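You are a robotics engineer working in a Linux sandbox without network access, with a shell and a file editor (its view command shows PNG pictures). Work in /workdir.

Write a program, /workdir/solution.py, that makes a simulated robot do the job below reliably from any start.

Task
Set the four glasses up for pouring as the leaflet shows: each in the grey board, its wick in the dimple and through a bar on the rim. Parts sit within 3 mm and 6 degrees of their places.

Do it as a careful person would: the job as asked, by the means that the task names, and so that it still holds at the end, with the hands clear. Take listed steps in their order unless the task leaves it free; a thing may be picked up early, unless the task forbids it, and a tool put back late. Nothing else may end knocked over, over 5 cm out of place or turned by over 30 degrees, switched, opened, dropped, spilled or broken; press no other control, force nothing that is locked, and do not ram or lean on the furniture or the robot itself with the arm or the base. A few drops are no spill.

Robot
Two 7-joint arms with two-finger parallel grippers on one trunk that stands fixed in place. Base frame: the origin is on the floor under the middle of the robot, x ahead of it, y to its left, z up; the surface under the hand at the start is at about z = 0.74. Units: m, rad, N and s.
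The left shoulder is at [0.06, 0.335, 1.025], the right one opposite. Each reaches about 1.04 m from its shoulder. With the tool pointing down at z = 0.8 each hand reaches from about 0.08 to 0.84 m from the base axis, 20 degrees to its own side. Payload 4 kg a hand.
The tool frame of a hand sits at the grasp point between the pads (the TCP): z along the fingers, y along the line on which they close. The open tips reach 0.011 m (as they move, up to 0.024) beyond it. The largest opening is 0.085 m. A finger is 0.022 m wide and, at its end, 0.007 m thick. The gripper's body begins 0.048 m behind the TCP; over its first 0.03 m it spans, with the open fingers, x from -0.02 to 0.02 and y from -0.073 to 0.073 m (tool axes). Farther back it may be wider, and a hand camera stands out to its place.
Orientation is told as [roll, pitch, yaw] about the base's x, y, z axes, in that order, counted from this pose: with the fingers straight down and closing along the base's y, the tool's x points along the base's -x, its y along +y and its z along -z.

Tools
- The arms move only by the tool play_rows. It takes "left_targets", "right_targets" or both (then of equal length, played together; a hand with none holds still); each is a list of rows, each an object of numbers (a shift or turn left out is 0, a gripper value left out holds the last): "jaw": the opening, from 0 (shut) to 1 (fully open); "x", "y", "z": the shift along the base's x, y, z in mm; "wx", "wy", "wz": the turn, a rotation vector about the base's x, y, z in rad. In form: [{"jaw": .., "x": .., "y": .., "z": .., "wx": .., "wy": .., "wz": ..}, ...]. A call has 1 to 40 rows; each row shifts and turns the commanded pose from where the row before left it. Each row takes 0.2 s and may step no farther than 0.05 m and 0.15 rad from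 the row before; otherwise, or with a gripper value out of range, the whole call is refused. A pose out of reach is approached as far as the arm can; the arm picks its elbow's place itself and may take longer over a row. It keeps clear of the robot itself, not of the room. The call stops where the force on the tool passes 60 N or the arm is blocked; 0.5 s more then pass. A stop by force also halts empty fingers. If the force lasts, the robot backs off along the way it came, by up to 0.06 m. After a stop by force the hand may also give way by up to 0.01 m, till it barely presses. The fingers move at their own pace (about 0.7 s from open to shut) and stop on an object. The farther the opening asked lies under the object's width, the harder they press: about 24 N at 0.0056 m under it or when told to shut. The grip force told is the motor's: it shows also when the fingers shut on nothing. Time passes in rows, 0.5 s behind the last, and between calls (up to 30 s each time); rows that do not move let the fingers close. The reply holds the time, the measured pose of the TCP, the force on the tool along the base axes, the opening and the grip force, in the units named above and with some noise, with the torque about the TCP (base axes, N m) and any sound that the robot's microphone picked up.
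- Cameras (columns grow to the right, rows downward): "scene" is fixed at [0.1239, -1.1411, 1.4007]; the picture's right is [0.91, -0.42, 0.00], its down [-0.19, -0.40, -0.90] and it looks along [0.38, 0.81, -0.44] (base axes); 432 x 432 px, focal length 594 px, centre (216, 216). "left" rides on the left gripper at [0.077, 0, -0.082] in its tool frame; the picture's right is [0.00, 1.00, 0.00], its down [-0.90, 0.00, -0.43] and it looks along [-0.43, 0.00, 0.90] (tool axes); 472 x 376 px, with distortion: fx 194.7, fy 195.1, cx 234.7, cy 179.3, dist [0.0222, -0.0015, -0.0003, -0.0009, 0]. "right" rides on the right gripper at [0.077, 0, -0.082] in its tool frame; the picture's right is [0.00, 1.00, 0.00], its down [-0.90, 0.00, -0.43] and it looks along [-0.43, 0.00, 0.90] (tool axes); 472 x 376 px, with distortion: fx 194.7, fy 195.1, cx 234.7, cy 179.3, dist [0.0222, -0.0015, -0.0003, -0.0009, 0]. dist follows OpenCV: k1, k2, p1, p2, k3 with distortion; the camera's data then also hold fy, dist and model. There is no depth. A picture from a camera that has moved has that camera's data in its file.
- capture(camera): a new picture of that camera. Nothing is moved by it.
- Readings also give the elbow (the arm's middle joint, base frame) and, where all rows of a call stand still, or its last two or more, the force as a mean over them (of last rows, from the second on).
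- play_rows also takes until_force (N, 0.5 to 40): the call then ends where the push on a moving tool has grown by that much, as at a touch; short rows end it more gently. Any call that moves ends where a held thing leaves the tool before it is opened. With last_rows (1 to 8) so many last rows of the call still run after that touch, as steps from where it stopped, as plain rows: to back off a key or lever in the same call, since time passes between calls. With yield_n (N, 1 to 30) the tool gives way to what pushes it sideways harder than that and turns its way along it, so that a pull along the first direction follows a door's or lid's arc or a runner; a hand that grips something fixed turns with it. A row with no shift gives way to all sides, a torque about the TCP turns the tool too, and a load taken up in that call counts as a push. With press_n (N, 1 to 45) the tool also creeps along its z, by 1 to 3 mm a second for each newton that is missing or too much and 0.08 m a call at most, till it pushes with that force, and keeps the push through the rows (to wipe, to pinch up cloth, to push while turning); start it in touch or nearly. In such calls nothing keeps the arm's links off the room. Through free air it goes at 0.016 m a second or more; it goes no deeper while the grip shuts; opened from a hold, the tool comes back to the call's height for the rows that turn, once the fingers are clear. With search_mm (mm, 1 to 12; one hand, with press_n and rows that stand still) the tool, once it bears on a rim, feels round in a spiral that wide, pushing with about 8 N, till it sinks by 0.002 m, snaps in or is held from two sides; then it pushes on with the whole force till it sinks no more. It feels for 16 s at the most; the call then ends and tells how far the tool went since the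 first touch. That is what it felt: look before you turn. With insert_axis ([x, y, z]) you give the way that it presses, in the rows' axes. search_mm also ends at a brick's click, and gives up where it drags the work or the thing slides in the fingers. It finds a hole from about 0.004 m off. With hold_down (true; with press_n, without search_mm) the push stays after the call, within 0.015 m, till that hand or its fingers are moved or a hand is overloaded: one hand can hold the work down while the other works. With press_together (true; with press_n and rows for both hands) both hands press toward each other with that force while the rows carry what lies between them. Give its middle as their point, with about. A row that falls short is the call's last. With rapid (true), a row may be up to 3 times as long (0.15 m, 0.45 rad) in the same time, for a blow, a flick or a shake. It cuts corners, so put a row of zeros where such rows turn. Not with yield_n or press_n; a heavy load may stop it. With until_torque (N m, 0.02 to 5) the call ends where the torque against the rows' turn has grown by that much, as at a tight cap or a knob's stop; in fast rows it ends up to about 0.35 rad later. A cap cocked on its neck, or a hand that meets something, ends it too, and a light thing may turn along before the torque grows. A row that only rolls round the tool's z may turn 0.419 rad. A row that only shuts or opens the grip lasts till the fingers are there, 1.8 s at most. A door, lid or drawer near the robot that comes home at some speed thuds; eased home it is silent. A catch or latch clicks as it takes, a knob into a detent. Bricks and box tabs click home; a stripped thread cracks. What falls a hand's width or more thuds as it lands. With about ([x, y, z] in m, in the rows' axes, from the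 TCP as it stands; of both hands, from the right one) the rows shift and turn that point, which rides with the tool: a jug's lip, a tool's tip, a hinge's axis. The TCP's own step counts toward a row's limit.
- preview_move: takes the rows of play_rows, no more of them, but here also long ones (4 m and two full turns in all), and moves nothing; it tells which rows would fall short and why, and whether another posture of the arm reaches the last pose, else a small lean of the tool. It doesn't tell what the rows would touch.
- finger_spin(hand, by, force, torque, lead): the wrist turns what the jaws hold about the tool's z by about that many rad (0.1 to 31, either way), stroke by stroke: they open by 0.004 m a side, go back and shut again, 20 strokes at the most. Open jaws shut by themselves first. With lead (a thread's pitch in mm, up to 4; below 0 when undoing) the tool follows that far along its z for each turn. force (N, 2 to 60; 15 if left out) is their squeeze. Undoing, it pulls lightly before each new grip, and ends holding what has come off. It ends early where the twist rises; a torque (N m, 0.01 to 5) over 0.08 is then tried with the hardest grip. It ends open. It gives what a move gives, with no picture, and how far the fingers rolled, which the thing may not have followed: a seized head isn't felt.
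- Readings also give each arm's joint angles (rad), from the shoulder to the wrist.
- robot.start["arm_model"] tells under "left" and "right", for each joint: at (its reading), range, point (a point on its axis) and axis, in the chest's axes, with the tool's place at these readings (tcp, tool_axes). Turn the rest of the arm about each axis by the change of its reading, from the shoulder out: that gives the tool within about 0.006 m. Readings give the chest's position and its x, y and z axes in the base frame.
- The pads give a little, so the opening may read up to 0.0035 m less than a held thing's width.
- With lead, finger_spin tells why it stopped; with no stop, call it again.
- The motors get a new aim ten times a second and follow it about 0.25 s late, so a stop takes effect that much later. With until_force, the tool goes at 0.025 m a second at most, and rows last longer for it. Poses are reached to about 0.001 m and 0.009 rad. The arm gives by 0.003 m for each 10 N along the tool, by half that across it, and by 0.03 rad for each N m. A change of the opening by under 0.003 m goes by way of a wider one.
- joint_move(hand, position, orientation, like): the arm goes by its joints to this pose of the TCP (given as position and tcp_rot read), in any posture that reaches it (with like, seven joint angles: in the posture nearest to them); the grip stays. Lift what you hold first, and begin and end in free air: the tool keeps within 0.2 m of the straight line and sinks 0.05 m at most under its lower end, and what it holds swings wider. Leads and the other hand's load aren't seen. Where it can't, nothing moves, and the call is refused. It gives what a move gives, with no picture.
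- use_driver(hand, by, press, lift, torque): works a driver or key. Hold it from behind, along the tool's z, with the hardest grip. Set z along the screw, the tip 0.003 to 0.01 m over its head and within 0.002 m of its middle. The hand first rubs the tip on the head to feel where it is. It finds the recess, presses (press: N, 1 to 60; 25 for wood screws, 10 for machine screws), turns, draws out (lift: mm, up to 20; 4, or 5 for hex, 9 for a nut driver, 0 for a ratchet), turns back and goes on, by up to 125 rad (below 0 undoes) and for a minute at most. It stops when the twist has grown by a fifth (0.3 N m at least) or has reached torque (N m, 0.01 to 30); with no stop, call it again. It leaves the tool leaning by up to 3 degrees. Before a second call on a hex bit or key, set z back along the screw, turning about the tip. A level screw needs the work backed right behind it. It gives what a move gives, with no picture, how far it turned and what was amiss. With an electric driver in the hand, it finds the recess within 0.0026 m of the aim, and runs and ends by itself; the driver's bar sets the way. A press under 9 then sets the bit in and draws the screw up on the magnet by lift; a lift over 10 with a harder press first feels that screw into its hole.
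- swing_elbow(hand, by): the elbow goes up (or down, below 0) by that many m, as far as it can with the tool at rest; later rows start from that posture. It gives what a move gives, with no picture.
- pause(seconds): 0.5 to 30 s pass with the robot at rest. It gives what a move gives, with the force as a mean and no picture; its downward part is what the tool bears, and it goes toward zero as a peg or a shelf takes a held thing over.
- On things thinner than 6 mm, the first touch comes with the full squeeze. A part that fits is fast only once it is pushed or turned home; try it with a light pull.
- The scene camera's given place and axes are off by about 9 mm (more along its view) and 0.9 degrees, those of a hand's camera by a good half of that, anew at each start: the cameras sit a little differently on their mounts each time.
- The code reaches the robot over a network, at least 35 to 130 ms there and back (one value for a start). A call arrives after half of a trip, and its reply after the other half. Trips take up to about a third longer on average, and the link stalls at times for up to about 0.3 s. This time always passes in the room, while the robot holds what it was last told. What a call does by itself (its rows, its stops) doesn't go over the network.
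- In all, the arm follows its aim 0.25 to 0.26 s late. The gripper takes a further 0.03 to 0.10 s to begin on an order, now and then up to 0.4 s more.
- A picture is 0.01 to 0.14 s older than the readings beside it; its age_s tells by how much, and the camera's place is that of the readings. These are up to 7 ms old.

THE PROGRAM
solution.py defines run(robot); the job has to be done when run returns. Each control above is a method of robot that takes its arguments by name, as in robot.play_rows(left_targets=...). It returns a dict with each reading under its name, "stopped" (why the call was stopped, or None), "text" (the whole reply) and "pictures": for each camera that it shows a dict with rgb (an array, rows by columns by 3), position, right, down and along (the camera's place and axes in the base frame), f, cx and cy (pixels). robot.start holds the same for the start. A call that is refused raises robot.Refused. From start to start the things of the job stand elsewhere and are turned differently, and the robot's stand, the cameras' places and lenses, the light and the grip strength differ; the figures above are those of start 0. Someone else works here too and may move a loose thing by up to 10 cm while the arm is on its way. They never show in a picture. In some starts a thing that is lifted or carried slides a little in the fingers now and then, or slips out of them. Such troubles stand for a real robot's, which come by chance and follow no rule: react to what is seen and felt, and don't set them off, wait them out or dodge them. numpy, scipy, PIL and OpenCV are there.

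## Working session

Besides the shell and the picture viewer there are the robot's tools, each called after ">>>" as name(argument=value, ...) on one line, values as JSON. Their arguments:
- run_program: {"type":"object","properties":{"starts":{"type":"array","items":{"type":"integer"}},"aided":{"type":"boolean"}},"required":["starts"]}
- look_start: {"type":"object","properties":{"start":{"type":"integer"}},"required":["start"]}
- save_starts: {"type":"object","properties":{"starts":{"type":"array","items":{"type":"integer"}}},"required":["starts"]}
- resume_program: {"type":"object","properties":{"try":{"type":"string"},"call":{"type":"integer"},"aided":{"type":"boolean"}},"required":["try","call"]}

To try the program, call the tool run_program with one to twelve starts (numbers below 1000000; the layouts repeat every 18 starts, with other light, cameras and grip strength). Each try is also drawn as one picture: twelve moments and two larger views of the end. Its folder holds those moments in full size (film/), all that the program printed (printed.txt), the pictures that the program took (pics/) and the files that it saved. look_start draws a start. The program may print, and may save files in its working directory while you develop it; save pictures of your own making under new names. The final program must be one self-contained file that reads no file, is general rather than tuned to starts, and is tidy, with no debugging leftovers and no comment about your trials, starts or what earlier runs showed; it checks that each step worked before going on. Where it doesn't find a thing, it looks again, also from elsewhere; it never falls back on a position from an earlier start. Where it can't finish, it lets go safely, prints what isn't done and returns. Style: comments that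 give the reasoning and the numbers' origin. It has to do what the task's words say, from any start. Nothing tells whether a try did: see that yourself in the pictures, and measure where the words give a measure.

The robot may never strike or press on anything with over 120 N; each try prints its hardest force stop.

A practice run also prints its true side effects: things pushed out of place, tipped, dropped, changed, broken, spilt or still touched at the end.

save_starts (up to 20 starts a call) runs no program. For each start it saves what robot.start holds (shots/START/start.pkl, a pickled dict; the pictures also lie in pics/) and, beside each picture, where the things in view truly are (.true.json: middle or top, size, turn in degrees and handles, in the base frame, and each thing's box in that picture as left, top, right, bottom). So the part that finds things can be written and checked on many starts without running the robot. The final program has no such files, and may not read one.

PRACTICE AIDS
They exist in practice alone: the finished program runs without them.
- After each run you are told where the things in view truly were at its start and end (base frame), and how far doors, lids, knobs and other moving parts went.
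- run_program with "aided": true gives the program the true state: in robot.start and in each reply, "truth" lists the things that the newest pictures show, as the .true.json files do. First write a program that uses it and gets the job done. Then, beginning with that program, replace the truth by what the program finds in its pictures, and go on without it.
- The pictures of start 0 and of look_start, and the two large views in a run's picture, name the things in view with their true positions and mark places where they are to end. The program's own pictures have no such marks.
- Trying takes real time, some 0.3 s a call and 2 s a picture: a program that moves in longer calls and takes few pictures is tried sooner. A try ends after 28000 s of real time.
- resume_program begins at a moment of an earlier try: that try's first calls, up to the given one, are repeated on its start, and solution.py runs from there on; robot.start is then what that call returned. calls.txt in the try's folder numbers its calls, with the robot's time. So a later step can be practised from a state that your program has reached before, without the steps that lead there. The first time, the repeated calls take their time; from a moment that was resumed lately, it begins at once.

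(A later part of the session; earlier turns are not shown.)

```bash
cd /workdir && cat src/c_fit.py src/d_map.py
```

```text
SURE = dict(board=0.2, amber=0.35, frosted=0.35, wick=0.2, stub=0.17, bar=0.33)



def step_probes(layer, points, normals, reach, contrast):
    """Probes for an edge: the layer is higher inside than outside."""
    return layer, np.stack([points - normals * reach, points + normals * reach]), np.array([1, -1]) / contrast


def ridge_probes(layer, points, normals, reach, contrast):
    """Probes for a line: the layer is higher on it than beside it (lower, if contrast is negative)."""
    spots = np.stack([points, points - normals * reach, points + normals * reach])
    return layer, spots, np.array([1, -0.5, -0.5]) / contrast


def rectangle(size, spacing):
    """Points on the sides of a box's top, away from the corners, and their outward normals."""
    points, normals = [], []
    for out, along in ((0, 1), (1, 0)):
        count = max(5, round(size[along] / spacing))
        for sign, place in itertools.product((-1, 1), np.linspace(-0.5, 0.5, count) * (size[along] - 0.008)):
            normals.append(sign * np.eye(3)[out])
            points.append(normals[-1] * size[out] / 2 + np.eye(3)[along] * place + UP * size[2])
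    return np.array(points), np.array(normals)


def board_outline(eye):
    """The board's outline as seen from eye (in its frame)."""
    points, normals = rectangle(BOARD, 0.008)
    facing = ((eye - points) * normals).sum(1) > 0
    points[:, 2] = np.where(facing, 0.001, BOARD[2] - 0.001)
    return points, normals


def probes(kind, view, pose):
    eye = pose.inverse()(view.camera.p)
    pixel = norm(eye - UP * SIZES[kind][2] * (kind != "wick")) / view.focal[0]
    if kind in ORDER:
        ring = circle(48)
        contrast = 0.1 if kind == "frosted" else -0.1
        rim = ridge_probes("b", ring * RIM_RADIUS + UP * GLASS[2], ring, 0.0015 + 1.7 * pixel, contrast)
        near = ring[(ring @ eye > 0.035) & (ring @ eye > 0.5 * norm(eye[:2]))]
        layer, contrast = ("b", 0.15) if kind == "frosted" else ("red", 0.08)
        return [rim, step_probes(layer, near * GLASS[0] / 2, near, 2.5 * pixel, contrast)]
    if kind == "wick":
        ring = circle(24)
        return [step_probes(layer, ring * TAB_RADIUS + UP * 0.001, ring, 1.5 * pixel, contrast)
                for layer, contrast in (("b", 0.4), ("blue", 0.15))]
    if kind == "board":
        return [step_probes("warm", *board_outline(eye), 1.5 * pixel, -0.15)]
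    return [step_probes("yellow", *rectangle(SIZES[kind], 0.008), 1.5 * pixel, 0.1)]


def agreement(view, probe, turns, shifts, held):
    """For many poses at once: each probe's verdict from -1 to 1, NaN where it is hidden."""
    layer, spots, weights = probe
    values = view.read(layer, np.einsum("mij,knj->mkni", turns, spots, optimize=True) + shifts[:, None, None], held)
    signal = np.einsum("mkn,k->mn", values, weights)
    return signal / (1 + abs(signal))


def fit(views, kind, guess, spans, held=False, model=probes):
    """The pose near guess that best explains the pictures, and how well it does (0 to 1)."""
    frame = views[0].tool @ Pose(UP * 0.012) if held else guess
    local = frame.inverse() @ guess
    tests = [(view, probe) for view in views for probe in model(kind, view, guess)]
    free = np.flatnonzero(spans)
    random = np.random.default_rng(0)
    trials = random.uniform(-1, 1, (1200, len(free)))
    trials[0] = 0
    for _ in range(12):
        moves = np.zeros((len(trials), 6))
        moves[:, free] = trials * np.array(spans)[free]
        turned = frame.R @ turn(moves[:, 3:])
        turns, shifts = turned @ local.R, frame(moves[:, :3]) + turned @ local.p
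        verdicts = np.hstack([agreement(view, probe, turns, shifts, held) for view, probe in tests])
        scores = np.nansum(verdicts, 1) / np.maximum(np.isfinite(verdicts).sum(1), 0.5 * verdicts.shape[1])
        ranks = np.argsort(0.01 * (trials ** 2).sum(1) - scores)[:16]
        best, offsets = ranks[0], trials[ranks] - trials[ranks[0]]
        trials = np.vstack([trials[best], trials[best] + random.normal(0, 0.3, (160, len(ranks))) @ offsets])
    return Pose(shifts[best], turns[best]), scores[best]


def stub_probes(kind, view, pose):
    """The end of a wick that shows above a bar."""
    eye = pose.inverse()(view.camera.p)
    pixel, side = norm(eye - UP * 0.08) / view.focal[0], np.cross(UP, eye) / norm(eye[:2])
    return [ridge_probes("thin", np.linspace(0.072, WICK[2] - 0.001, 16)[:, None] * UP, side, 0.0015 + 2 * pixel, 0.4)]


def flat(shift, yaw=0):
    """The spans of a search in which a part stays on the ground."""
    return [shift, shift, 0, 0, 0, yaw]


def calibrate(views, board):
    """The camera's true seat on the hand and the board's pose, from the board's outline in many views."""
    points, normals = rectangle(BOARD, 0.008)
    points = points - UP * 0.001

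    def poses(state):
        return Pose(state[:3], turn(state[3:6])), board @ Pose([*state[6:8], 0], turn(UP * state[8]))

    def edges(view, pose, reach):
        offsets = np.linspace(-reach, reach, 41)
        spots, outward = pose(points), normals @ pose.R.T
        profiles = view.read("warm", spots[:, None] + offsets[:, None] * outward[:, None])
        slopes = ndimage.gaussian_filter1d(profiles, 0.0006 * 20 / reach, order=1, axis=1)
        usable = np.isfinite(slopes).all(1) & (((view.camera.p - spots) * outward).sum(1) < 0)
        slopes = np.nan_to_num(slopes)
        peak = np.maximum(slopes - 0.6 * slopes.max(1, keepdims=True), 0) + 1e-12
        found = spots + outward * (peak @ offsets / peak.sum(1))[:, None]
        usable &= view.read("board", found - outward * 0.005) > 0.5
        usable &= view.read("table", found + outward * 0.005) > 0.5
        return usable, view.camera.inverse()(found[usable])

    def misses(state, sightings):
        mount, pose = poses(state)
        errors = []
        for view, (usable, rays) in zip(views, sightings):
            camera = pose.inverse() @ view.nominal @ mount
            way = rays @ camera.R.T
            hits = camera.p + way * ((points[0, 2] - camera.p[2]) / way[:, 2])[:, None]
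            errors.append(((hits - points[usable]) * normals[usable]).sum(1) / norm(rays) * view.focal[0])
        return np.concatenate(errors)

    state = np.zeros(9)
    for reach in (0.02, 0.008, 0.005, 0.005):
        for view in views:
            view.remount(poses(state)[0])
        sightings = [edges(view, poses(state)[1], reach) for view in views]
        if sum(len(rays) for _, rays in sightings) < 150:
            raise Trouble("too little of the board's outline shows")
        result = optimize.least_squares(misses, state, args=(sightings,), loss="soft_l1", f_scale=0.2, x_scale=1e-3)
        state = result.x
    if np.median(abs(result.fun)) > 0.5:
        raise Trouble("the views of the board do not agree")
    return poses(state)[0]


CELL = 0.002
CELLS = grid(np.arange(0.30, 1.10, CELL), np.arange(-0.72, 0.38, CELL), [0])[:, :, 0]


def cell_of(points):
    index = np.round((points[..., :2] - CELLS[0, 0, :2]) / CELL).astype(np.int32)
    return np.clip(index, 0, np.array(CELLS.shape[:2], np.int32) - 1)


def mosaic(views, layer, height):
    """A layer seen from straight above, for things at that height. Steep views count most."""
    points = CELLS + UP * height
    total, weights = np.zeros((2, *points.shape[:2]))
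    for view in views:
        values = view.read(layer, points)
        weight = ((view.camera.p[2] - height) / norm(points - view.camera.p)) ** 10 * np.isfinite(values)
        total += weight * np.nan_to_num(values)
        weights += weight
    return (total / (weights + 1e-9)).astype(np.float32)


def bare_table(views):
    """Where any view sees the table top itself."""
    bare = np.max([np.nan_to_num(view.read("table", CELLS + UP * TABLE)) for view in views], 0)
    return cv2.medianBlur(bare.astype(np.float32), 3)


def outside(u, v, kind):
    """How far a point of the top view lies outside the part's outline."""
    length, width, _ = SIZES[kind]
    return np.hypot(u, v) - width / 2 if kind in ORDER else np.maximum(abs(u) - length / 2, abs(v) - width / 2)


def table_top(bare):
    """Each cell's distance from the table's edge, negative off the table."""
    patches, labels, stats, _ = cv2.connectedComponentsWithStats(cv2.erode((bare > 0.5).astype(np.uint8), None, iterations=3))
    if patches < 2:
        raise Trouble("the table does not show")
    hull = cv2.convexHull(cv2.findNonZero((labels == 1 + stats[1:, cv2.CC_STAT_AREA].argmax()).astype(np.uint8)))
    top = cv2.fillConvexPoly(np.zeros(bare.shape, np.uint8), hull, 1)
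    return (ndimage.distance_transform_edt(top) - ndimage.distance_transform_edt(1 - top) + 3) * CELL


def matches(image, allowed, kind, yaws, least):
    """Poses on the allowed cells, best first, where the image is high inside the part's outline and low round it."""
    half = int((np.hypot(*SIZES[kind][:2]) / 2 + 0.016) / CELL)
    offsets = grid(*[np.arange(-half, half + 1) * CELL] * 2)
    scores = []
    for yaw in yaws:
        u, v = np.moveaxis(offsets @ turn(UP * yaw)[:2, :2], -1, 0)
        distance = outside(u, v, kind)
        counted = v < 0.04 - LEAFLET[1] / 2 if kind == "leaflet" else True
        inner, band = (distance < -0.001) & counted, (distance > 0.003) & (distance < 0.014) & counted
        scores.append(cv2.filter2D(image, -1, inner / inner.sum() - band / band.sum(), borderType=cv2.BORDER_CONSTANT))
    score, which = np.max(scores, 0) * allowed, np.argmax(scores, 0)
    found = []
    while score.max() > least and len(found) < 8:
        cell = np.unravel_index(score.argmax(), score.shape)
        found.append(Pose(CELLS[cell] + UP * TABLE, turn(UP * yaws[which[cell]])))
        local = found[-1].inverse()(CELLS)
        score[outside(local[..., 0], local[..., 1], kind) < 0.4 * SIZES[kind][1]] = 0
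    return found


class Relief:
    """How high things stand over each cell of the table."""

    def __init__(self, things):
        pieces = [thing.pose(piece) for thing in things for piece in thing.pieces()]
        self.heights = np.full(CELLS.shape[:2], TABLE, np.float32)
        for piece in sorted(pieces, key=lambda piece: piece[:, 2].max()):
            hull = cv2.convexHull(np.ascontiguousarray(cell_of(piece)[:, ::-1]))
            cv2.fillConvexPoly(self.heights, hull, piece[:, 2].max())
        self.widened = {}

    def within(self, margin):
        """The greatest height within margin of each cell."""
        if margin not in self.widened:
            self.widened[margin] = cv2.dilate(self.heights, disc(round(margin / CELL)))
        return self.widened[margin]

    def lift(self, points, margin):
        """How far the points must rise to pass over everything within margin of them."""
        cells = cell_of(points)
        return (self.within(margin)[cells[..., 0], cells[..., 1]] - points[..., 2]).max(-1)
```

```bash
cd /workdir && cat src/e_arm.py src/f_bench.py
```

```text
# ---------------------------------------------------------------------------------------- the arm

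FLIP = np.diag([1.0, -1, -1])                 # tool axes with the fingers down and the camera ahead
READING_ZERO = np.diag([-1.0, 1, -1])         # tool axes at which tcp_rot reads zero
CAMERA = np.array([0.077, 0, -0.082])         # in the tool frame
SHOULDER = np.array([0.06, -0.335, 1.025])
WRIST = 0.3095                                # from the TCP back to the wrist's bend (arm_model)
REACH = 0.722                                 # shoulder to wrist: the links' 0.735, less a margin
FULL_GAP = 0.085


def attitude(azimuth, lean, roll=0):
    """The tool's axes with its camera toward azimuth and its fingers leaning that way from straight down."""
    return Rotation.from_euler("ZXY", [azimuth, roll, -lean]).as_matrix() @ FLIP


def angles(R):
    """The inverse of attitude(). The azimuth is cut at -110 degrees, where the last joint's travel ends."""
    azimuth, roll, pitch = Rotation.from_matrix(R @ FLIP).as_euler("ZXY")
    return np.array([wrap(azimuth - 70 * DEG) + 70 * DEG, -pitch, roll])


def stretch(tool):
    """How far the wrist is from the shoulder."""
    return norm(tool(-UP * WRIST) - SHOULDER)


def between(start, end, share):
    first, last = angles(start.R), angles(end.R)
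    return Pose(start.p + (end.p - start.p) * share, attitude(*(first + (last - first) * share)))


def course(start, end, step):
    """Poses that lead from start to end in steps of at most that length and 0.11 rad (a row may turn 0.15)."""
    turning = abs(angles(end.R) - angles(start.R)).sum()
    count = int(max(1, np.ceil(norm(end.p - start.p) / step), np.ceil(turning / 0.11)))
    return [between(start, end, (i + 1) / count) for i in range(count)]


def rows_along(path):
    steps = [np.r_[(end.p - start.p) * 1000, Rotation.from_matrix(end.R @ start.R.T).as_rotvec()]
             for start, end in zip(path, path[1:])]
    return [dict(zip(("x", "y", "z", "wx", "wy", "wz"), step.tolist())) for step in steps]


# Above everything on the table, with the camera looking straight down; elbow up, wrist in mid travel.
HOME = Pose([0.46, -0.25, 1.03], attitude(0, 25 * DEG))
HOME_JOINTS = [0.35, 0.1, 0.0, 1.95, 0.15, 0.65, -0.35]


class Arm:
    """The right arm. It reaches the whole work place, so only its camera needs calibrating."""

    def __init__(self, robot):
        self.robot, self.mount, self.table_colour = robot, Pose(), None
        self.read(robot.start)

    def read(self, reply):
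        turned = Rotation.from_euler("xyz", reply["right_tcp_rot"]).as_matrix()
        self.tool = Pose(reply["right_position"], turned @ READING_ZERO)
        self.gap, self.joints = reply["right_finger_gap"], reply["right_joint angles"]
        return reply.get("stopped")

    def move(self, *poses, step=0.035, gap=None, touch=None):
        """Goes through the poses. With touch (N) it ends at a contact, and tells whether there was one."""
        path = [self.tool]
        for pose in poses:
            path += course(path[-1], pose, step)
        rows = rows_along(path)
        if gap is not None:
            rows[0]["jaw"] = gap / FULL_GAP
        options = dict(until_force=touch) if touch else {}
        for first in range(0, len(rows), 40):
            stopped = self.read(self.robot.play_rows(right_targets=rows[first:first + 40], **options))
            if stopped and not touch:
                raise Trouble(stopped)
            if stopped:
                return True
        return False

    def shift(self, by, **options):
        return self.move(self.tool.shifted(by), **options)

    def steer(self, point, target):
        """Brings a point of the tool frame to within 0.6 mm of target, which is what the joints' play allows."""
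        for _ in range(4):
            miss = target - self.tool(point)
            if norm(miss * [1, 1, 0.5]) < 0.0006:
                return
            self.shift(miss, step=norm(miss) / 2.9)     # three rows: a single one overshoots
        if norm(target - self.tool(point)) > 0.003:
            raise Trouble("the arm does not reach its place")

    def rub(self, radius, force):
        """Presses down lightly, goes once round a circle and returns to its middle."""
        ring = circle(16) * radius
        path = [self.tool.shifted(by) for by in (0, *ring, ring[0], 0, 0)]
        self.read(self.robot.play_rows(right_targets=rows_along(path), press_n=force, insert_axis=[0, 0, -1]))

    def grip(self, gap):
        self.read(self.robot.play_rows(right_targets=[dict(jaw=gap / FULL_GAP)]))

    def look(self):
        """A picture with the arm at rest, since a picture is older than the pose that comes with it."""
        for _ in range(4):
            before = self.tool
            self.read(self.robot.pause(seconds=0.5))
            if norm(self.tool.p - before.p) < 0.001:
                break
        view = View(self.robot.capture(camera="right")["pictures"]["right"], self.tool, self.gap, self.mount)
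        if self.table_colour is not None:
            view.classify(self.table_colour)
        return view

    def go_home(self):
        """Straight up out of whatever is round the fingers, then home, in the usual posture."""
        self.move(self.tool.shifted(UP * np.clip(1.0 - self.tool.p[2], 0, 0.15)), HOME)
        if norm(np.subtract(self.joints, HOME_JOINTS)) > 2 or norm(self.tool.p - HOME.p) > 0.01:
            reading = Rotation.from_matrix(HOME.R @ READING_ZERO).as_euler("xyz")
            self.read(self.robot.joint_move(hand="right", position=HOME.p.tolist(), orientation=reading.tolist(),
                                            like=HOME_JOINTS))


def park_left(robot):
    """Takes the left hand out of the right one's way, high and beside its own shoulder."""
    shift = np.subtract([0.33, 0.45, 1.05], robot.start["left_position"]) * 1000
    count = int(norm(shift) / 35) + 1
    robot.play_rows(left_targets=[dict(zip("xyz", (shift / count).tolist()))] * count)


# ------------------------------------------------------------------------- what is on the table

class Slot:
    """A socket of the board, and those of its parts that have been seen to sit right."""

    def __init__(self, along, kind):
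        self.along, self.kind = along, kind
        self.glass = self.wick = self.bar = None
        self.failures = 0

    def lacks(self):
        return [part for part in ("glass", "wick", "bar") if getattr(self, part) is None]


class Bench:
    """The fixtures, the loose parts and the slots, as the newest pictures show them."""

    def __init__(self):
        self.board = self.inland = self.room = None
        self.fixtures, self.loose = [], []
        self.slots = [Slot(along, kind) for along, kind in zip(SOCKETS, ORDER)]

    def things(self, *but):
        placed = [thing for slot in self.slots for thing in (slot.glass, slot.wick, slot.bar) if thing]
        return [thing for thing in self.fixtures + self.loose + placed if thing not in but]

    def missing(self, kind):
        return COUNTS[kind] - sum(thing.kind == kind for thing in self.things())

    def socket(self, slot):
        return self.board.pose @ Pose([-slot.along, 0, SOCKET_FLOOR])

    def dimple(self, slot):
        return Pose(slot.glass.pose(UP * DIMPLE_FLOOR))

    def bar_seat(self, slot):
        """The leaflet shows each bar across the board."""
        return Pose(slot.glass.pose(UP * (GLASS[2] - BAR_FEET)), self.board.pose.R @ turn(UP * np.pi / 2))

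    def find_fixtures(self, views):
        bare, grey = bare_table(views), mosaic(views, "board", TABLE + BOARD[2])
        self.inland = table_top(bare)
        # Four glasses hide half of the board's grey, hence the low bar for it.
        boards = matches(grey, self.inland > 0, "board", np.arange(-180, 0, 3) * DEG, 0.25)
        if not boards:
            raise Trouble("the board does not show")
        # The leaflet stands at the back of the table and faces the robot.
        leaflets = matches((1 - bare) * (1 - grey), CELLS[..., 0] > 0.6, "leaflet", np.arange(-136, -44, 2) * DEG, 0.7)
        wood = mosaic(views, "wood", TABLE + REST[2])
        rests = matches(wood, self.inland > 0, "rest", np.arange(-180, 0, 4) * DEG, 0.5)
        self.board = Thing("board", boards[0])
        self.fixtures = [self.board] + [Thing("leaflet", pose) for pose in leaflets[:1]]
        self.fixtures += [Thing("rest", fit(views, "rest", pose, flat(0.004, 0.05))[0]) for pose in rests[:1]]

    def measure_board(self, views, span):
        pose, quality = fit(views, "board", self.board.pose, flat(span, span / 0.25))
        if quality < SURE["board"]:
            raise Trouble("the board is not where it was")
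        self.board.pose = pose

    def measure_glass(self, slot, view):
        """A glass has about 1 mm of play in its socket, which is more than the tab has in the dimple."""
        pose, quality = fit([view], slot.kind, slot.glass.pose, flat(0.005))
        if quality < SURE[slot.kind]:
            raise Trouble("a glass in the board is not where it was")
        slot.glass.pose = pose

    def read_slot(self, slot, views):
        """Finds out what sits right in a slot. Seen from two sides, a part at a wrong height does not fit."""
        slot.glass = slot.wick = slot.bar = None
        pose, quality = fit(views, slot.kind, self.socket(slot), flat(0.003))
        if quality < SURE[slot.kind]:
            return
        slot.glass = Thing(slot.kind, pose)
        # The stem is on the glass's axis above a bar's height only if the tab lies flat in the dimple.
        pose, quality = fit(views, "wick", self.dimple(slot), [0, 0, 0, 0.04, 0.04, 0], model=stub_probes)
        if quality < SURE["stub"]:
            return
        slot.wick = Thing("wick", pose)
        seat = self.bar_seat(slot)
        pose, quality = fit(views, "bar", seat, flat(0.004, 0.15))
        if quality > SURE["bar"] and norm(pose.p - seat.p) < 0.0025 and abs(wrap(pose.yaw - seat.yaw)) < 5 * DEG:
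            slot.bar = Thing("bar", pose)

    def find_upright(self, views):
        """Finds the parts that stand as they should, on the table or in the wicks' rest."""
        wicks = [thing.pose.p for thing in self.loose if thing.kind == "wick" and not thing.astray]
        wicks += [thing.pose([along, 0, POCKET_FLOOR]) for thing in self.fixtures if thing.kind == "rest"
                  for along in POCKETS]
        self.loose = []
        free = (self.inland > -0.03) & (Relief(self.fixtures).within(0.006) < TABLE + 0.001)
        seeds = [("wick", Pose(foot), flat(0.004)) for foot in wicks]
        for kind in ("amber", "frosted"):
            seeds += [(kind, pose, flat(0.015)) for pose in matches(mosaic(views, kind, TABLE + 0.035), free, kind, [0], 0.35)]
        wood = mosaic(views, "wood", TABLE + BAR[2])
        seeds += [("bar", pose, flat(0.004, 0.1)) for pose in matches(wood, free, "bar", np.arange(0, 180, 7.5) * DEG, 0.5)]
        fits = [(kind, *fit(nearest(views, guess.p), kind, guess, spans)) for kind, guess, spans in seeds]
        for kind, pose, quality in sorted(fits, key=lambda entry: -entry[2]):
            apart = all(norm((thing.pose.p - pose.p)[:2]) > 0.015 for thing in self.loose)
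            if quality > SURE[kind] and apart and self.missing(kind):
                self.loose.append(Thing(kind, pose))
        known = Relief(self.things()).within(0.012) > TABLE + 0.001
        self.room = ndimage.distance_transform_edt(((bare_table(views) > 0.3) | known) & (self.inland > 0)) * CELL

    def free_spots(self, thing, near):
        """Places on the bare table, nearest first, with room for the part and the open fingers."""
        radius = thing.size[0] / 2 + 0.03
        free = (self.room > radius) & (Relief(self.things(thing)).within(radius) < TABLE + 0.001)
        spots = CELLS[::12, ::12][free[::12, ::12]] + UP * TABLE
        return spots[np.argsort(norm(spots - near))]
```

```bash
cd /workdir && cat src/g_plan.py src/h_hand.py
```

```text
# ------------------------------------------------------------------------------ grasps and ways

class Grasp:
    """The tool's pose in a part's frame, the part's width there, and the opening to come with."""

    def __init__(self, point, pad, azimuth, lean, width, opening):
        """The grasp puts the point pad of the tool frame on the part's point."""
        R = attitude(azimuth * DEG, lean * DEG)
        self.tool, self.width, self.opening = Pose(np.array(point) - R @ pad, R), width, opening


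def grasps(thing):
    """Ways to hold an upright part so that the camera sees it and it can be put in its place."""
    if thing.kind in ORDER:
        # Deep enough to bear a slide, with the tips clear of the board. A strong lean adds reach.
        return [Grasp([0, 0, 0.039], [0, 0, 0.008], azimuth, lean, GLASS[0], 0.075)
                for azimuth in range(0, 360, 15) for lean in (15, 25, 35, 45, 55, 65)]
    if thing.kind == "wick":
        # The tips stay above the glass's rim. With more lean, the fingers would hide the tab.
        return [Grasp([0, 0, 0.081], [0.004, 0, 0.012], azimuth, 15, WICK[0], 0.03) for azimuth in range(0, 360, 15)]
    found = []
    for azimuth, lean in itertools.product((0, 90, 180, 270), (15, 25, 35)):
        # By its sides, the tips must stay above the rim; by its ends they pass outside the glass.
        width, behind, height = (BAR[0], 0.006, 0.004) if azimuth % 180 else (BAR[1], 0.009, 0.0065)
        corner = turn(UP * azimuth * DEG) @ [-behind, 0, height]
        found.append(Grasp(corner, [-0.011, 0, fingertip(width)], azimuth, lean, width, width + 0.016))
    return found


def strain(tool, opening, relief):
    """How awkward a pose of the hand is; infinite where it is out of reach or would touch something.

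    A millimetre less of clearance counts like 5 degrees of lean or 33 degrees of azimuth.
    """
    azimuth, lean, roll = angles(tool.R) / DEG
    if stretch(tool.shifted(UP * 0.06)) > REACH or not -100 < azimuth < 200 or abs(roll) > 30:
        return np.inf
    points = tool(hand_points(opening))
    for margin in (0.018, 0.012, 0.008, 0.004):
        if relief.lift(points, margin) < -0.001:
            return (0.018 - margin) * 1000 + 0.03 * abs(azimuth) + 0.2 * abs(lean - 15) + 0.2 * abs(roll)
    return np.inf


def easiest_goal(grasp, goals, relief, origin):
    """Cost and goal. 10 cm more of carrying count like 3 mm less of clearance."""
    options = [(strain(goal @ grasp.tool, grasp.opening, relief) + 30 * norm(goal.p - origin), goal) for goal in goals]
    return min(options, key=lambda option: option[0], default=(np.inf, None))


def plan(thing, choices, goals, relief):
    """The cost of the easiest way to take a part to one of the goals, with its grasp and that goal."""
    options = [(strain(thing.pose @ grasp.tool, grasp.opening, relief), grasp) for grasp in choices]
    best = (np.inf, None, None)
    for cost, grasp in sorted(options, key=lambda option: option[0]):
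        if cost >= best[0]:
            break
        more, goal = easiest_goal(grasp, goals, relief, thing.pose.p)
        if cost + more < best[0]:
            best = (cost + more, grasp, goal)
    return best


def all_round(pose):
    """The pose, turned about the vertical in steps of 15 degrees."""
    return [Pose(pose.p, turn(UP * yaw * DEG) @ pose.R) for yaw in range(0, 360, 15)]


def arch(way, points, relief):
    """Lifts a way so that the points pass 2 cm clear of everything, rising and sinking only once."""
    lifts = ndimage.maximum_filter1d([max(0, relief.lift(pose(points), 0.016) + 0.02) for pose in way], 3)
    heights = lifts + [pose.p[2] for pose in way]
    heights = np.minimum(np.maximum.accumulate(heights), np.maximum.accumulate(heights[::-1])[::-1])
    return [Pose([*pose.p[:2], height], pose.R) for pose, height in zip(way, heights)]


# ------------------------------------------------------------------------------- handling parts

class Hand:
    """Moves among the things on the bench, and picks up, carries and puts down one part at a time."""

    def __init__(self, arm, bench):
        self.arm, self.bench = arm, bench
        self.held = self.grasp = self.in_hand = None

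    @property
    def foot(self):
        """Where the held part's foot is."""
        return self.arm.tool(self.in_hand.p)

    def travel(self, goal, gap=None):
        """Goes to goal, or to as low above it as is safe.

        A load goes round things rather than over them, so that it would fall little and on nothing.
        """
        arm, start = self.arm, self.arm.tool
        relief, points = Relief(self.bench.things(self.held)), hand_points(round(max(gap or 0, arm.gap), 3))
        detours = [(0.5, 0)]
        if self.held:
            points = np.vstack([points] + [self.in_hand(piece) for piece in self.held.pieces()])
            detours += itertools.product((0.3, 0.8), (-0.12, -0.06, 0.06, 0.12))
        across = np.cross(UP, goal.p - start.p) / (norm((goal.p - start.p)[:2]) + 0.02)
        ways = []
        for share, aside in detours:
            via = between(start, goal, share).shifted(across * aside)
            way = arch([start] + course(start, via, 0.015) + course(via, goal, 0.015), points, relief)
            over_table = min(self.bench.inland[tuple(cell_of(pose.p))] for pose in way[1:-1]) > 0.02
            if aside == 0 or (over_table and max(map(stretch, way)) < REACH):
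                ways.append((np.mean([pose.p[2] for pose in way]) + 0.2 * abs(aside), way))
        way = min(ways, key=lambda entry: entry[0])[1]
        arm.move(*way, gap=gap)
        if norm(arm.tool.p - way[-1].p) > 0.006:
            arm.move(way[-1])
        if norm(arm.tool.p - way[-1].p) > 0.008:
            raise Trouble("the arm fell short of its goal")

    def look_from(self, eye, azimuth=0, lean=25):
        """A picture from that place, or from as near as the arm reaches."""
        R = attitude(azimuth * DEG, lean * DEG)
        tool = Pose(eye - R @ CAMERA, R)
        while stretch(tool) > REACH - 0.01:
            tool = tool.shifted((SHOULDER - tool(-UP * WRIST)) * [0.01, 0.01, 0])
        self.travel(tool)
        return self.arm.look()

    def refind(self, thing):
        """Measures a part anew from where the hand stands, and tells how far it has moved."""
        spans = flat(0.008 if thing.kind == "wick" else 0.012, 0.2 if thing.kind == "bar" else 0)
        pose, quality = fit([self.arm.look()], thing.kind, thing.pose, spans)
        if quality < SURE[thing.kind]:
            raise Trouble(f"the {NAMES[thing.kind]} is not where it was")
        moved, thing.pose = norm(pose.p - thing.pose.p), pose
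        return moved

    def pick(self, thing, grasp):
        """Someone may move the part at any time, so it is measured from above and again between the fingers."""
        arm, name = self.arm, NAMES[thing.kind]
        self.travel((thing.pose @ grasp.tool).shifted(UP * 0.06), gap=grasp.opening)
        if self.refind(thing) > 0.004 and self.refind(thing) > 0.0015:
            raise Trouble(f"the {name} is being moved")
        target = thing.pose @ grasp.tool
        arm.move(Pose([*target.p[:2], arm.tool.p[2]], target.R))
        if arm.move(target.shifted(UP * 0.002), touch=5):
            raise Trouble(f"the fingers met something on their way to the {name}")
        if self.refind(thing) > 0.004:
            raise Trouble(f"the {name} is being moved")
        arm.steer(np.zeros(3), (thing.pose @ grasp.tool).p)
        arm.grip(0)
        # The closing fingers centre and square the part between them.
        planned = grasp.tool.inverse()
        self.held, self.grasp = thing, grasp
        self.in_hand = Pose(arm.tool.inverse()(thing.pose.p) * [1, 0, 1] + planned.p * Y, planned.R)
        self.check_hold()
        arm.shift(UP * 0.025, step=0.008)
        self.check_hold()

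    def check_hold(self):
        """The pads give, so the opening reads up to 3.5 mm under the part's width."""
        if not max(self.grasp.width - 0.004, 0.0012) < self.arm.gap < self.grasp.width + 0.003:
            raise Trouble(f"the {NAMES[self.held.kind]} is not held as it should be")

    def look_at_load(self, limit):
        """Measures how the held part lies in the fingers; more than limit of sliding calls for a new grip."""
        self.check_hold()
        view, kind = self.arm.look(), self.held.kind
        expected = view.tool @ self.in_hand
        if kind == "wick":
            # The tab is too small to tell its distance, so a slide along the stem shows as a shift across it.
            pose, quality = fit([view], kind, expected, [0.006, 0.003, 0, 0, 0, 0], held=True)
        else:
            pose, quality = fit([view], kind, expected.shifted(-UP * 0.006), [0.005, 0.001, 0.012, 0, 0, 0], held=True)
        if quality < SURE[kind]:
            raise Trouble(f"the {NAMES[kind]} has shifted in the fingers")
        slid = norm(pose.p - expected.p)
        # A bar's distance is told to about 4 mm only: within that, the place measured at the pick is better.
        if kind != "bar" or slid > 0.0045:
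            self.in_hand = view.tool.inverse() @ pose
        if slid > limit:
            raise Trouble(f"the {NAMES[kind]} has slid in the fingers")
        return view

    def carry(self, pose):
        self.travel(pose @ self.in_hand.inverse())
        self.check_hold()

    def descend(self, foot, force):
        """Brings the held part's foot over that point and down to it, where nothing should be in its way."""
        self.arm.steer(self.in_hand.p, np.r_[foot[:2], self.foot[2]])
        if self.arm.shift(foot - self.foot, step=0.004, touch=force):
            raise Trouble(f"the {NAMES[self.held.kind]} met something on its way down")
        self.arm.steer(self.in_hand.p, foot)

    def touch_down(self, height, force, step):
        """Lowers the held part till it touches, at most to 3 mm under height; tells how far above that it stands."""
        self.arm.shift(UP * (height - 0.003 - self.foot[2]), step=step, touch=force)
        self.check_hold()
        return self.foot[2] - height

    def release(self):
        """Opens by 6 mm a side, which fits between neighbours, and rises clear."""
        self.held.pose = self.arm.tool @ self.in_hand
        self.arm.grip(min(self.grasp.width + 0.012, FULL_GAP))
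        self.held = None
        self.arm.shift(UP * 0.055)

    def put_on_table(self, goal):
        thing = self.held
        self.carry(goal)
        drop = (self.arm.tool @ self.in_hand)(np.vstack(thing.pieces()))[:, 2].min() - TABLE
        self.arm.shift(-UP * (drop + 0.004), step=0.002, touch=2.5)
        self.release()
        thing.pose = goal

    def let_go(self):
        """Frees the hand after trouble: a part that is still held goes to the nearest free spot of the table."""
        if self.held and self.arm.gap > 0.0012:
            goals = [goal for spot in self.bench.free_spots(self.held, self.foot)[:20] for goal in all_round(Pose(spot))]
            cost, goal = easiest_goal(self.grasp, goals, Relief(self.bench.things(self.held)), self.foot)
            try:
                if cost < np.inf:
                    self.put_on_table(goal)
            except Trouble as trouble:
                print("Setback:", trouble)
        if self.held and self.arm.gap > 0.0012:
            self.arm.shift(UP * (TABLE - self.foot[2]), step=0.003, touch=3)
            self.release()
        self.held = None
```

```bash
cd /workdir && cat src/i_job.py dev/hooks.py dev/data.py
```

```text
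# -------------------------------------------------------------------------------------- the job

# Hand places from which the camera sees the whole table, each part from two places or more.
SURVEY = ((0.46, -0.45), (0.46, -0.19), (0.46, 0.07), (0.68, 0.06), (0.68, -0.19), (0.68, -0.45))
# Azimuth, lean, place along the board and height over the table. Turning the hand about
# tells a fault of the camera's seat from a fault of the board's place.
CALIBRATION = ((0, 20, 0, 0.24), (-60, 10, 0.06, 0.27), (0, 5, -0.04, 0.25), (80, 10, 0, 0.26),
               (120, -5, 0.04, 0.27), (40, 25, -0.05, 0.25))
TRIES = 6           # setbacks in a row, after which a slot is left as it is
ROUNDS = 30         # setbacks in all


class Job:
    def __init__(self, robot):
        self.arm, self.bench = Arm(robot), Bench()
        self.hand = Hand(self.arm, self.bench)
        self.refused, self.calibrated = robot.Refused, False

    def survey(self, count):
        """Looks the whole table over, each time from slightly other places."""
        arm, bench = self.arm, self.bench
        arm.go_home()
        offset = turn(UP * 2.4 * count) @ X * 0.025 * (count > 0)
        views = []
        for place in SURVEY:
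            arm.move(Pose(np.r_[place, HOME.p[2]] + offset, HOME.R), gap=FULL_GAP)
            views.append(arm.look())
        fresh = not self.calibrated
        if fresh:
            self.calibrate_camera(views)
        bench.find_fixtures(views)
        bench.measure_board(views, 0.01)
        if not fresh:
            self.inspect(*bench.slots)
        bench.find_upright(views)

    def calibrate_camera(self, views):
        """The camera sits some 5 mm and half a degree off its given place, far more than the parts allow."""
        arm, bench = self.arm, self.bench
        arm.table_colour = table_colour(views)
        for view in views:
            view.classify(arm.table_colour)
        bench.find_fixtures(views)
        close = [self.hand.look_from(bench.board.pose([along, 0, height]), azimuth, lean)
                 for azimuth, lean, along, height in CALIBRATION]
        arm.mount = calibrate(views + close, bench.board.pose)
        for view in views:
            view.remount(arm.mount)
        self.calibrated = True

    def inspect(self, *slots):
        """Looks at each slot from both sides, at a slant at which the wick's end stands out beside a bar."""
        for slot in slots:
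            eyes = [self.bench.socket(slot).p + [-0.05, side, 0.24] for side in (-0.12, 0.12)]
            eyes.sort(key=lambda eye: norm(eye - self.arm.tool.p))
            self.bench.read_slot(slot, [self.hand.look_from(eye) for eye in eyes])

    def fetch(self, kind, goals, *beside):
        """Picks up the loose part of that kind that is easiest to take to one of the goals; returns that goal."""
        parts = [thing for thing in self.bench.loose if thing.kind == kind and not thing.astray]
        plans = [(*plan(part, grasps(part), goals, Relief(self.bench.things(part, *beside))), part) for part in parts]
        cost, grasp, goal, part = min(plans, key=lambda entry: entry[0], default=(np.inf, None, None, None))
        if cost == np.inf:
            raise Trouble(f"no {NAMES[kind]} shows within reach")
        self.hand.pick(part, grasp)
        return goal

    def seat_glass(self, slot):
        hand, bench = self.hand, self.bench
        goal = self.fetch(slot.kind, all_round(bench.socket(slot)))
        # A glass that has slid half out of the fingers may tilt; it can still be seated if a new grip is no better.
        limit = 0.008 if slot.failures < 2 else 0.02
        hand.look_at_load(limit)
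        hand.carry(goal)
        bench.measure_board([hand.look_at_load(limit)], 0.006)
        floor = bench.socket(slot).p
        hand.descend(floor + UP * (BOARD[2] - SOCKET_FLOOR + 0.003), 5)
        if hand.touch_down(floor[2], 6, 0.003) > 0.003:
            raise Trouble("the glass does not enter its socket")
        self.leave(slot, "glass")

    def stand_wick(self, slot):
        hand, bench = self.hand, self.bench
        goal = self.fetch("wick", all_round(bench.dimple(slot)))
        # Between two glasses the bright tab stands out against the board, and one picture shows tab and rim.
        aside = bench.board.pose.R @ X * 0.04 * np.sign(slot.along)
        hand.carry(goal.shifted(aside + [-0.014, 0, GLASS[2] + 0.016]))
        bench.measure_glass(slot, hand.look_at_load(0.002))
        floor = bench.dimple(slot).p
        hand.descend(floor + UP * (DIMPLE_DEPTH + 0.003), 3)
        above = hand.touch_down(floor[2], 2, 0.001)
        # The tab has 0.75 mm of play. If it has landed on the dimple's edge, it drops in as it is slid round.
        for radius in (0.001, 0.002, 0.003):
            if above > DIMPLE_DEPTH * 0.4:
                self.arm.rub(radius, 2.5)
                above = hand.foot[2] - floor[2]
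        if above > DIMPLE_DEPTH * 0.4:
            raise Trouble("the tab does not find the dimple")
        self.leave(slot, "wick")

    def lay_bar(self, slot):
        hand, bench = self.hand, self.bench
        seat = bench.bar_seat(slot)
        goal = self.fetch("bar", [seat, seat @ Pose(R=turn(UP * np.pi))], slot.wick, slot.glass)
        wick_end = UP * (DIMPLE_FLOOR + WICK[2] - GLASS[2])        # over the rim
        # Held to one side, the bar leaves the rim in view.
        aside = bench.board.pose.R @ X * 0.03 * np.sign(slot.along)
        hand.carry(goal.shifted(aside + wick_end + UP * 0.02))
        bench.measure_glass(slot, hand.look_at_load(0.0045))
        seat = bench.bar_seat(slot).p
        # The countersink under the bar catches the wick's end from 3.5 mm off; the feet then go round the rim.
        hand.descend(seat + wick_end + UP * (BAR_FEET + 0.003), 2.5)
        hand.descend(seat + UP * (BAR_FEET + 0.003), 2.5)
        if hand.touch_down(seat[2], 3, 0.002) > BAR_FEET / 2:
            raise Trouble("the bar does not settle on the rim")
        self.leave(slot, "bar")

    def leave(self, slot, part):
        """Lets the held part go in its slot, and looks whether it sits right."""
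        self.bench.loose.remove(self.hand.held)
        setattr(slot, part, self.hand.held)
        self.hand.release()
        self.inspect(slot)
        if part in slot.lacks():
            raise Trouble(f"the {part} does not sit right")

    def fill_slots(self):
        """In the leaflet's order: all glasses, then all wicks, then all bars."""
        for part, step in (("glass", self.seat_glass), ("wick", self.stand_wick), ("bar", self.lay_bar)):
            for slot in self.bench.slots:
                if slot.lacks()[:1] == [part] and slot.failures < TRIES:
                    try:
                        step(slot)
                    except (Trouble, self.refused):
                        slot.failures += 1
                        raise
                    slot.failures = 0
        self.inspect(*self.bench.slots[::-1])
        if any(slot.lacks() and slot.failures < TRIES for slot in self.bench.slots):
            raise Trouble("a part has left its place")

    def work(self):
        """After any setback the hand is freed and the table is looked at anew, so no stale knowledge is used."""
        for count in range(ROUNDS):
            try:
                self.hand.let_go()
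                self.survey(count)
                self.fill_slots()
                break
            except (Trouble, self.refused) as trouble:
                print("Setback:", trouble)
        try:
            self.hand.let_go()
            self.arm.go_home()
        except (Trouble, self.refused) as trouble:
            print("The hand could not withdraw:", trouble)


def run(robot):
    park_left(robot)
    job = Job(robot)
    job.work()
    undone = [f"socket {number} from the left lacks its {', '.join(slot.lacks())}"
              for number, slot in enumerate(job.bench.slots, 1) if slot.lacks()]
    print("Not done: " + "; ".join(undone) if undone else "All four glasses are set up.")


# ---- development hooks ----
import pickle as _pk, time as _t
np.set_printoptions(precision=1, suppress=True, linewidth=200)
_S = dict(n=0, truth=[], tag='x', log=None, last={})
_KIND = {'amber glass': 'amber', 'frosted glass': 'frosted', 'tabbed wick': 'wick', 'wick bar': 'bar', 'pouring board': 'board', 'wick rest': 'rest', 'leaflet': 'leaflet'}
def _log(*a):
    if _S['log'] is None: _S['log'] = open('log.txt', 'w')
    print(*a, file=_S['log'], flush=True)
def _held(o):
    j = _S.get('job'); j = j and j.hand
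    if not (j and j.held and o.get('truth')): return ''
    mid = (Pose(o['right_position'], Rotation.from_euler('xyz', o['right_tcp_rot']).as_matrix() @ np.diag([-1., 1, -1])) @ j.in_hand)(UP * j.held.size[2] / 2)
    ts = [t for t in o['truth'] if _KIND.get(t['name']) == j.held.kind]
    if not ts: return ''
    t = min(ts, key=lambda t: norm(t['centre'] - mid))
    return f"HELD {j.held.kind} {(t['centre'] - mid) * 1e3} tilt {t['tilt']}"
_init = Job.__init__
def _init2(self, robot): _init(self, robot); _S['job'] = self
Job.__init__ = _init2
class _Robot:
    def __init__(s, r): s.r = r; s.start = r.start; s.Refused = r.Refused; s.o = r.start; s.calls = 0
    def __getattr__(s, name):
        def call(**k):
            import sys
            o = getattr(s.r, name)(**k); s.calls += 1
            if name == 'capture':
                fr = sys._getframe(1); arm = fr.f_locals.get('self'); fr = fr.f_back
                while fr.f_code.co_name in ('look_from', '<listcomp>', 'look', '<genexpr>'): fr = fr.f_back
                _S['n'] += 1; _S['truth'] = o.get('truth', [])
                d = {**s.o, **o, 'mount': np.r_[arm.mount.p, Rotation.from_matrix(arm.mount.R).as_rotvec()]}; d.pop('arm_model', None)
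                _pk.dump(d, open(f"p{_S['n']:03d}_{fr.f_code.co_name}.pkl", 'wb'))
                _log(f" pic {_S['n']} {fr.f_code.co_name} call {s.calls}")
            else:
                s.o = o
                if name != 'pause':
                    n = len(k.get('right_targets', []))
                    R = Rotation.from_euler('xyz', o['right_tcp_rot']).as_matrix() @ np.diag([-1., 1, -1])
                    _log(f"   #{s.calls} {name[:5]} n={n} t={o['time']} {np.array(o['right_position'])*1e3} {angles(R)/DEG} gap={o['right_finger_gap']*1e3:.1f} F={o['right_contact_force']} J={np.array(o['right_joint angles'])}", (o['stopped'] or '')[:60], 'cmd', np.sum([[r.get(a, 0) for a in 'xyz'] for r in k.get('right_targets', [{}])], 0), _held(o))
            return o
        return call
_fit = fit
def fit(views, kind, guess, spans, **k):
    import sys
    pose, q = _fit(views, kind, guess, spans, **k)
    fr = sys._getframe(1)
    while fr.f_code.co_name[0] == '<': fr = fr.f_back
    ts = [t for t in _S['truth'] if _KIND.get(t['name']) == kind]; e = ''
    if ts:
        mid = pose(UP * SIZES[kind][2] / 2); t = min(ts, key=lambda t: norm(t['centre'] - mid))
        e = f"err {(mid - t['centre'])*1e3} ttilt {t['tilt']}" + (f" dyaw {wrap(pose.yaw/DEG-t['yaw'],180):.1f}" if kind in ('bar', 'board') else '')
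    _log(f"N {fr.f_code.co_name} {kind} {pose.p*1e3} tilt {pose.tilt/DEG:.0f} d={norm(pose.p-guess.p)*1e3:.1f} q={q:.2f}", e)
    return pose, q
def _wrap(cls, name, text):
    f = getattr(cls, name)
    def g(s, *a, **k):
        r = f(s, *a, **k); _log('N', name, text(s, r, *a)); return r
    setattr(cls, name, g)
_wrap(Hand, 'touch_down', lambda s, r, *a: f'{s.held.kind} {r*1e3:.1f}')
_wrap(Arm, 'rub', lambda s, r, *a: f'{a} {s.tool.p*1e3}')
_pick = Hand.pick
def _pick2(s, thing, grasp):
    _log('N plan', thing.kind, thing.pose.p * 1e3, angles((thing.pose @ grasp.tool).R) / DEG, grasp.width); return _pick(s, thing, grasp)
Hand.pick = _pick2
_print = print
def print(*a, **k):
    _print(*a, **k)
    if 'file' not in k: _log('N PRINT', *a)
_run = run
def run(robot):
    t = _t.process_time()
    try: _run(_Robot(robot))
    finally: _log('cpu', _t.process_time() - t)
import sys,glob,pickle,os
import numpy as np
G=globals()
for f in sorted(glob.glob('/workdir/src/[a-d]_*.py')): exec(compile(open(f).read(),f,'exec'),G)
np.set_printoptions(precision=2,suppress=True,linewidth=220)
MOUNTS={'007_start0':[5.19,-5.2,-2.95,15.26,3.21,5.43],'007_start11':[0.13,2.2,-5.4,-4.56,-7.45,0.1],'007_start13':[-0.7,2.41,-0.68,-3.85,10.99,4.59],'007_start15':[1.28,2.53,2.21,7.56,9.05,3.42],'007_start16':[2.74,-1.83,8.89,-6.95,4.68,-8.94],'007_start6':[4.27,4.,10.95,7.35,4.35,4.12],'006_start1':[-1.07,-4.57,-6.13,-7.19,-4.68,3.84]}
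TC={}
def raw(fn):
    d=pickle.load(open(fn,'rb')); run=fn.split('/')[-2]; m=np.array(d.get('mount') if 'mount' in d else np.array(MOUNTS[run])*1e-3); side=list(d['pictures'])[0]
    tool=Pose(d[side+'_position'],Rotation.from_euler('xyz',d[side+'_tcp_rot']).as_matrix()@np.diag([-1.,1,-1]))
    v=View(d['pictures'][side],tool,d[side+'_finger_gap'],Pose(m[:3],turn(m[3:]))); v.truth=d.get('truth',[]); v.name=run+'/'+os.path.basename(fn)[:-4]; v.d=d; return v
def load(fn):
    run=os.path.dirname(fn); v=raw(fn)
    if run not in TC:
        TC[run]=table_colour([raw(f) for f in sorted(glob.glob(run+'/p*_survey.pkl'))[:6]])
    v.classify(TC[run]); return v
def files(run,*tags): return sorted(sum([glob.glob(f'/workdir/runs/{run}/p*_{t}.pkl') for t in tags],[]))
def sheet(ims,cols,out='v/a.png',sc=1):
    ims=[np.clip(np.nan_to_num(i,nan=90),0,255).astype(np.uint8) for i in ims]; ims=[cv2.cvtColor(i,cv2.COLOR_GRAY2BGR) if i.ndim==2 else i for i in ims]
    H=max(i.shape[0] for i in ims)+2;W=max(i.shape[1] for i in ims)+2
    ims=[cv2.copyMakeBorder(i,0,H-i.shape[0],0,W-i.shape[1],0) for i in ims]
    while len(ims)%cols: ims.append(np.zeros_like(ims[0]))
    im=np.vstack([np.hstack(ims[i:i+cols]) for i in range(0,len(ims),cols)]); cv2.imwrite('/workdir/'+out,cv2.resize(im,None,fx=sc,fy=sc,interpolation=cv2.INTER_CUBIC if sc>1 else cv2.INTER_AREA))
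def paint(v):
    l=v.layers; return sum(l[k][...,None]*np.array(c) for k,c in dict(table=(40,70,40),board=(255,60,0),wood=(0,230,230),amber=(0,0,255),frosted=(255,200,255)).items())

KIND={'amber glass':'amber','frosted glass':'frosted','tabbed wick':'wick','wick bar':'bar','pouring board':'board','wick rest':'rest','leaflet':'leaflet'}
def tpose(t): return Pose([*t['centre'][:2],t['foot_top_z'][0]],turn(UP*t['yaw']*DEG))
def closest(v,kinds,to=None):
    to=v.tool([0,0,.03]) if to is None else to
    c=[t for t in v.truth if KIND.get(t['name']) in kinds]
    return min(c,key=lambda t:norm((t['centre']-to)*[1,1,.3])) if c else None
def draw(v,items=(),crop=(140,130,330,330),sc=3,mask=True,gain=1):
    x0,y0,x1,y1=crop; im=cv2.resize(np.clip(v.rgb[y0:y1,x0:x1,::-1]*gain,0,255),None,fx=sc,fy=sc,interpolation=cv2.INTER_CUBIC).clip(0,255).astype(np.uint8).copy()
    if mask:
        m=cv2.resize(v.hidden[y0:y1,x0:x1].astype(np.uint8),None,fx=sc,fy=sc,interpolation=cv2.INTER_NEAREST)
        cv2.drawContours(im,cv2.findContours(m,cv2.RETR_LIST,cv2.CHAIN_APPROX_NONE)[0],-1,(255,128,0),1)
    for P,col in items:
        for u in (v.pixels(np.asarray(P)).reshape(-1,2)-[x0,y0]+.5)*sc-.5: cv2.circle(im,tuple(int(round(a)) for a in u),1,col,-1)
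    cv2.putText(im,v.name[4:],(3,12),0,.45,(0,255,0),1); return im
```

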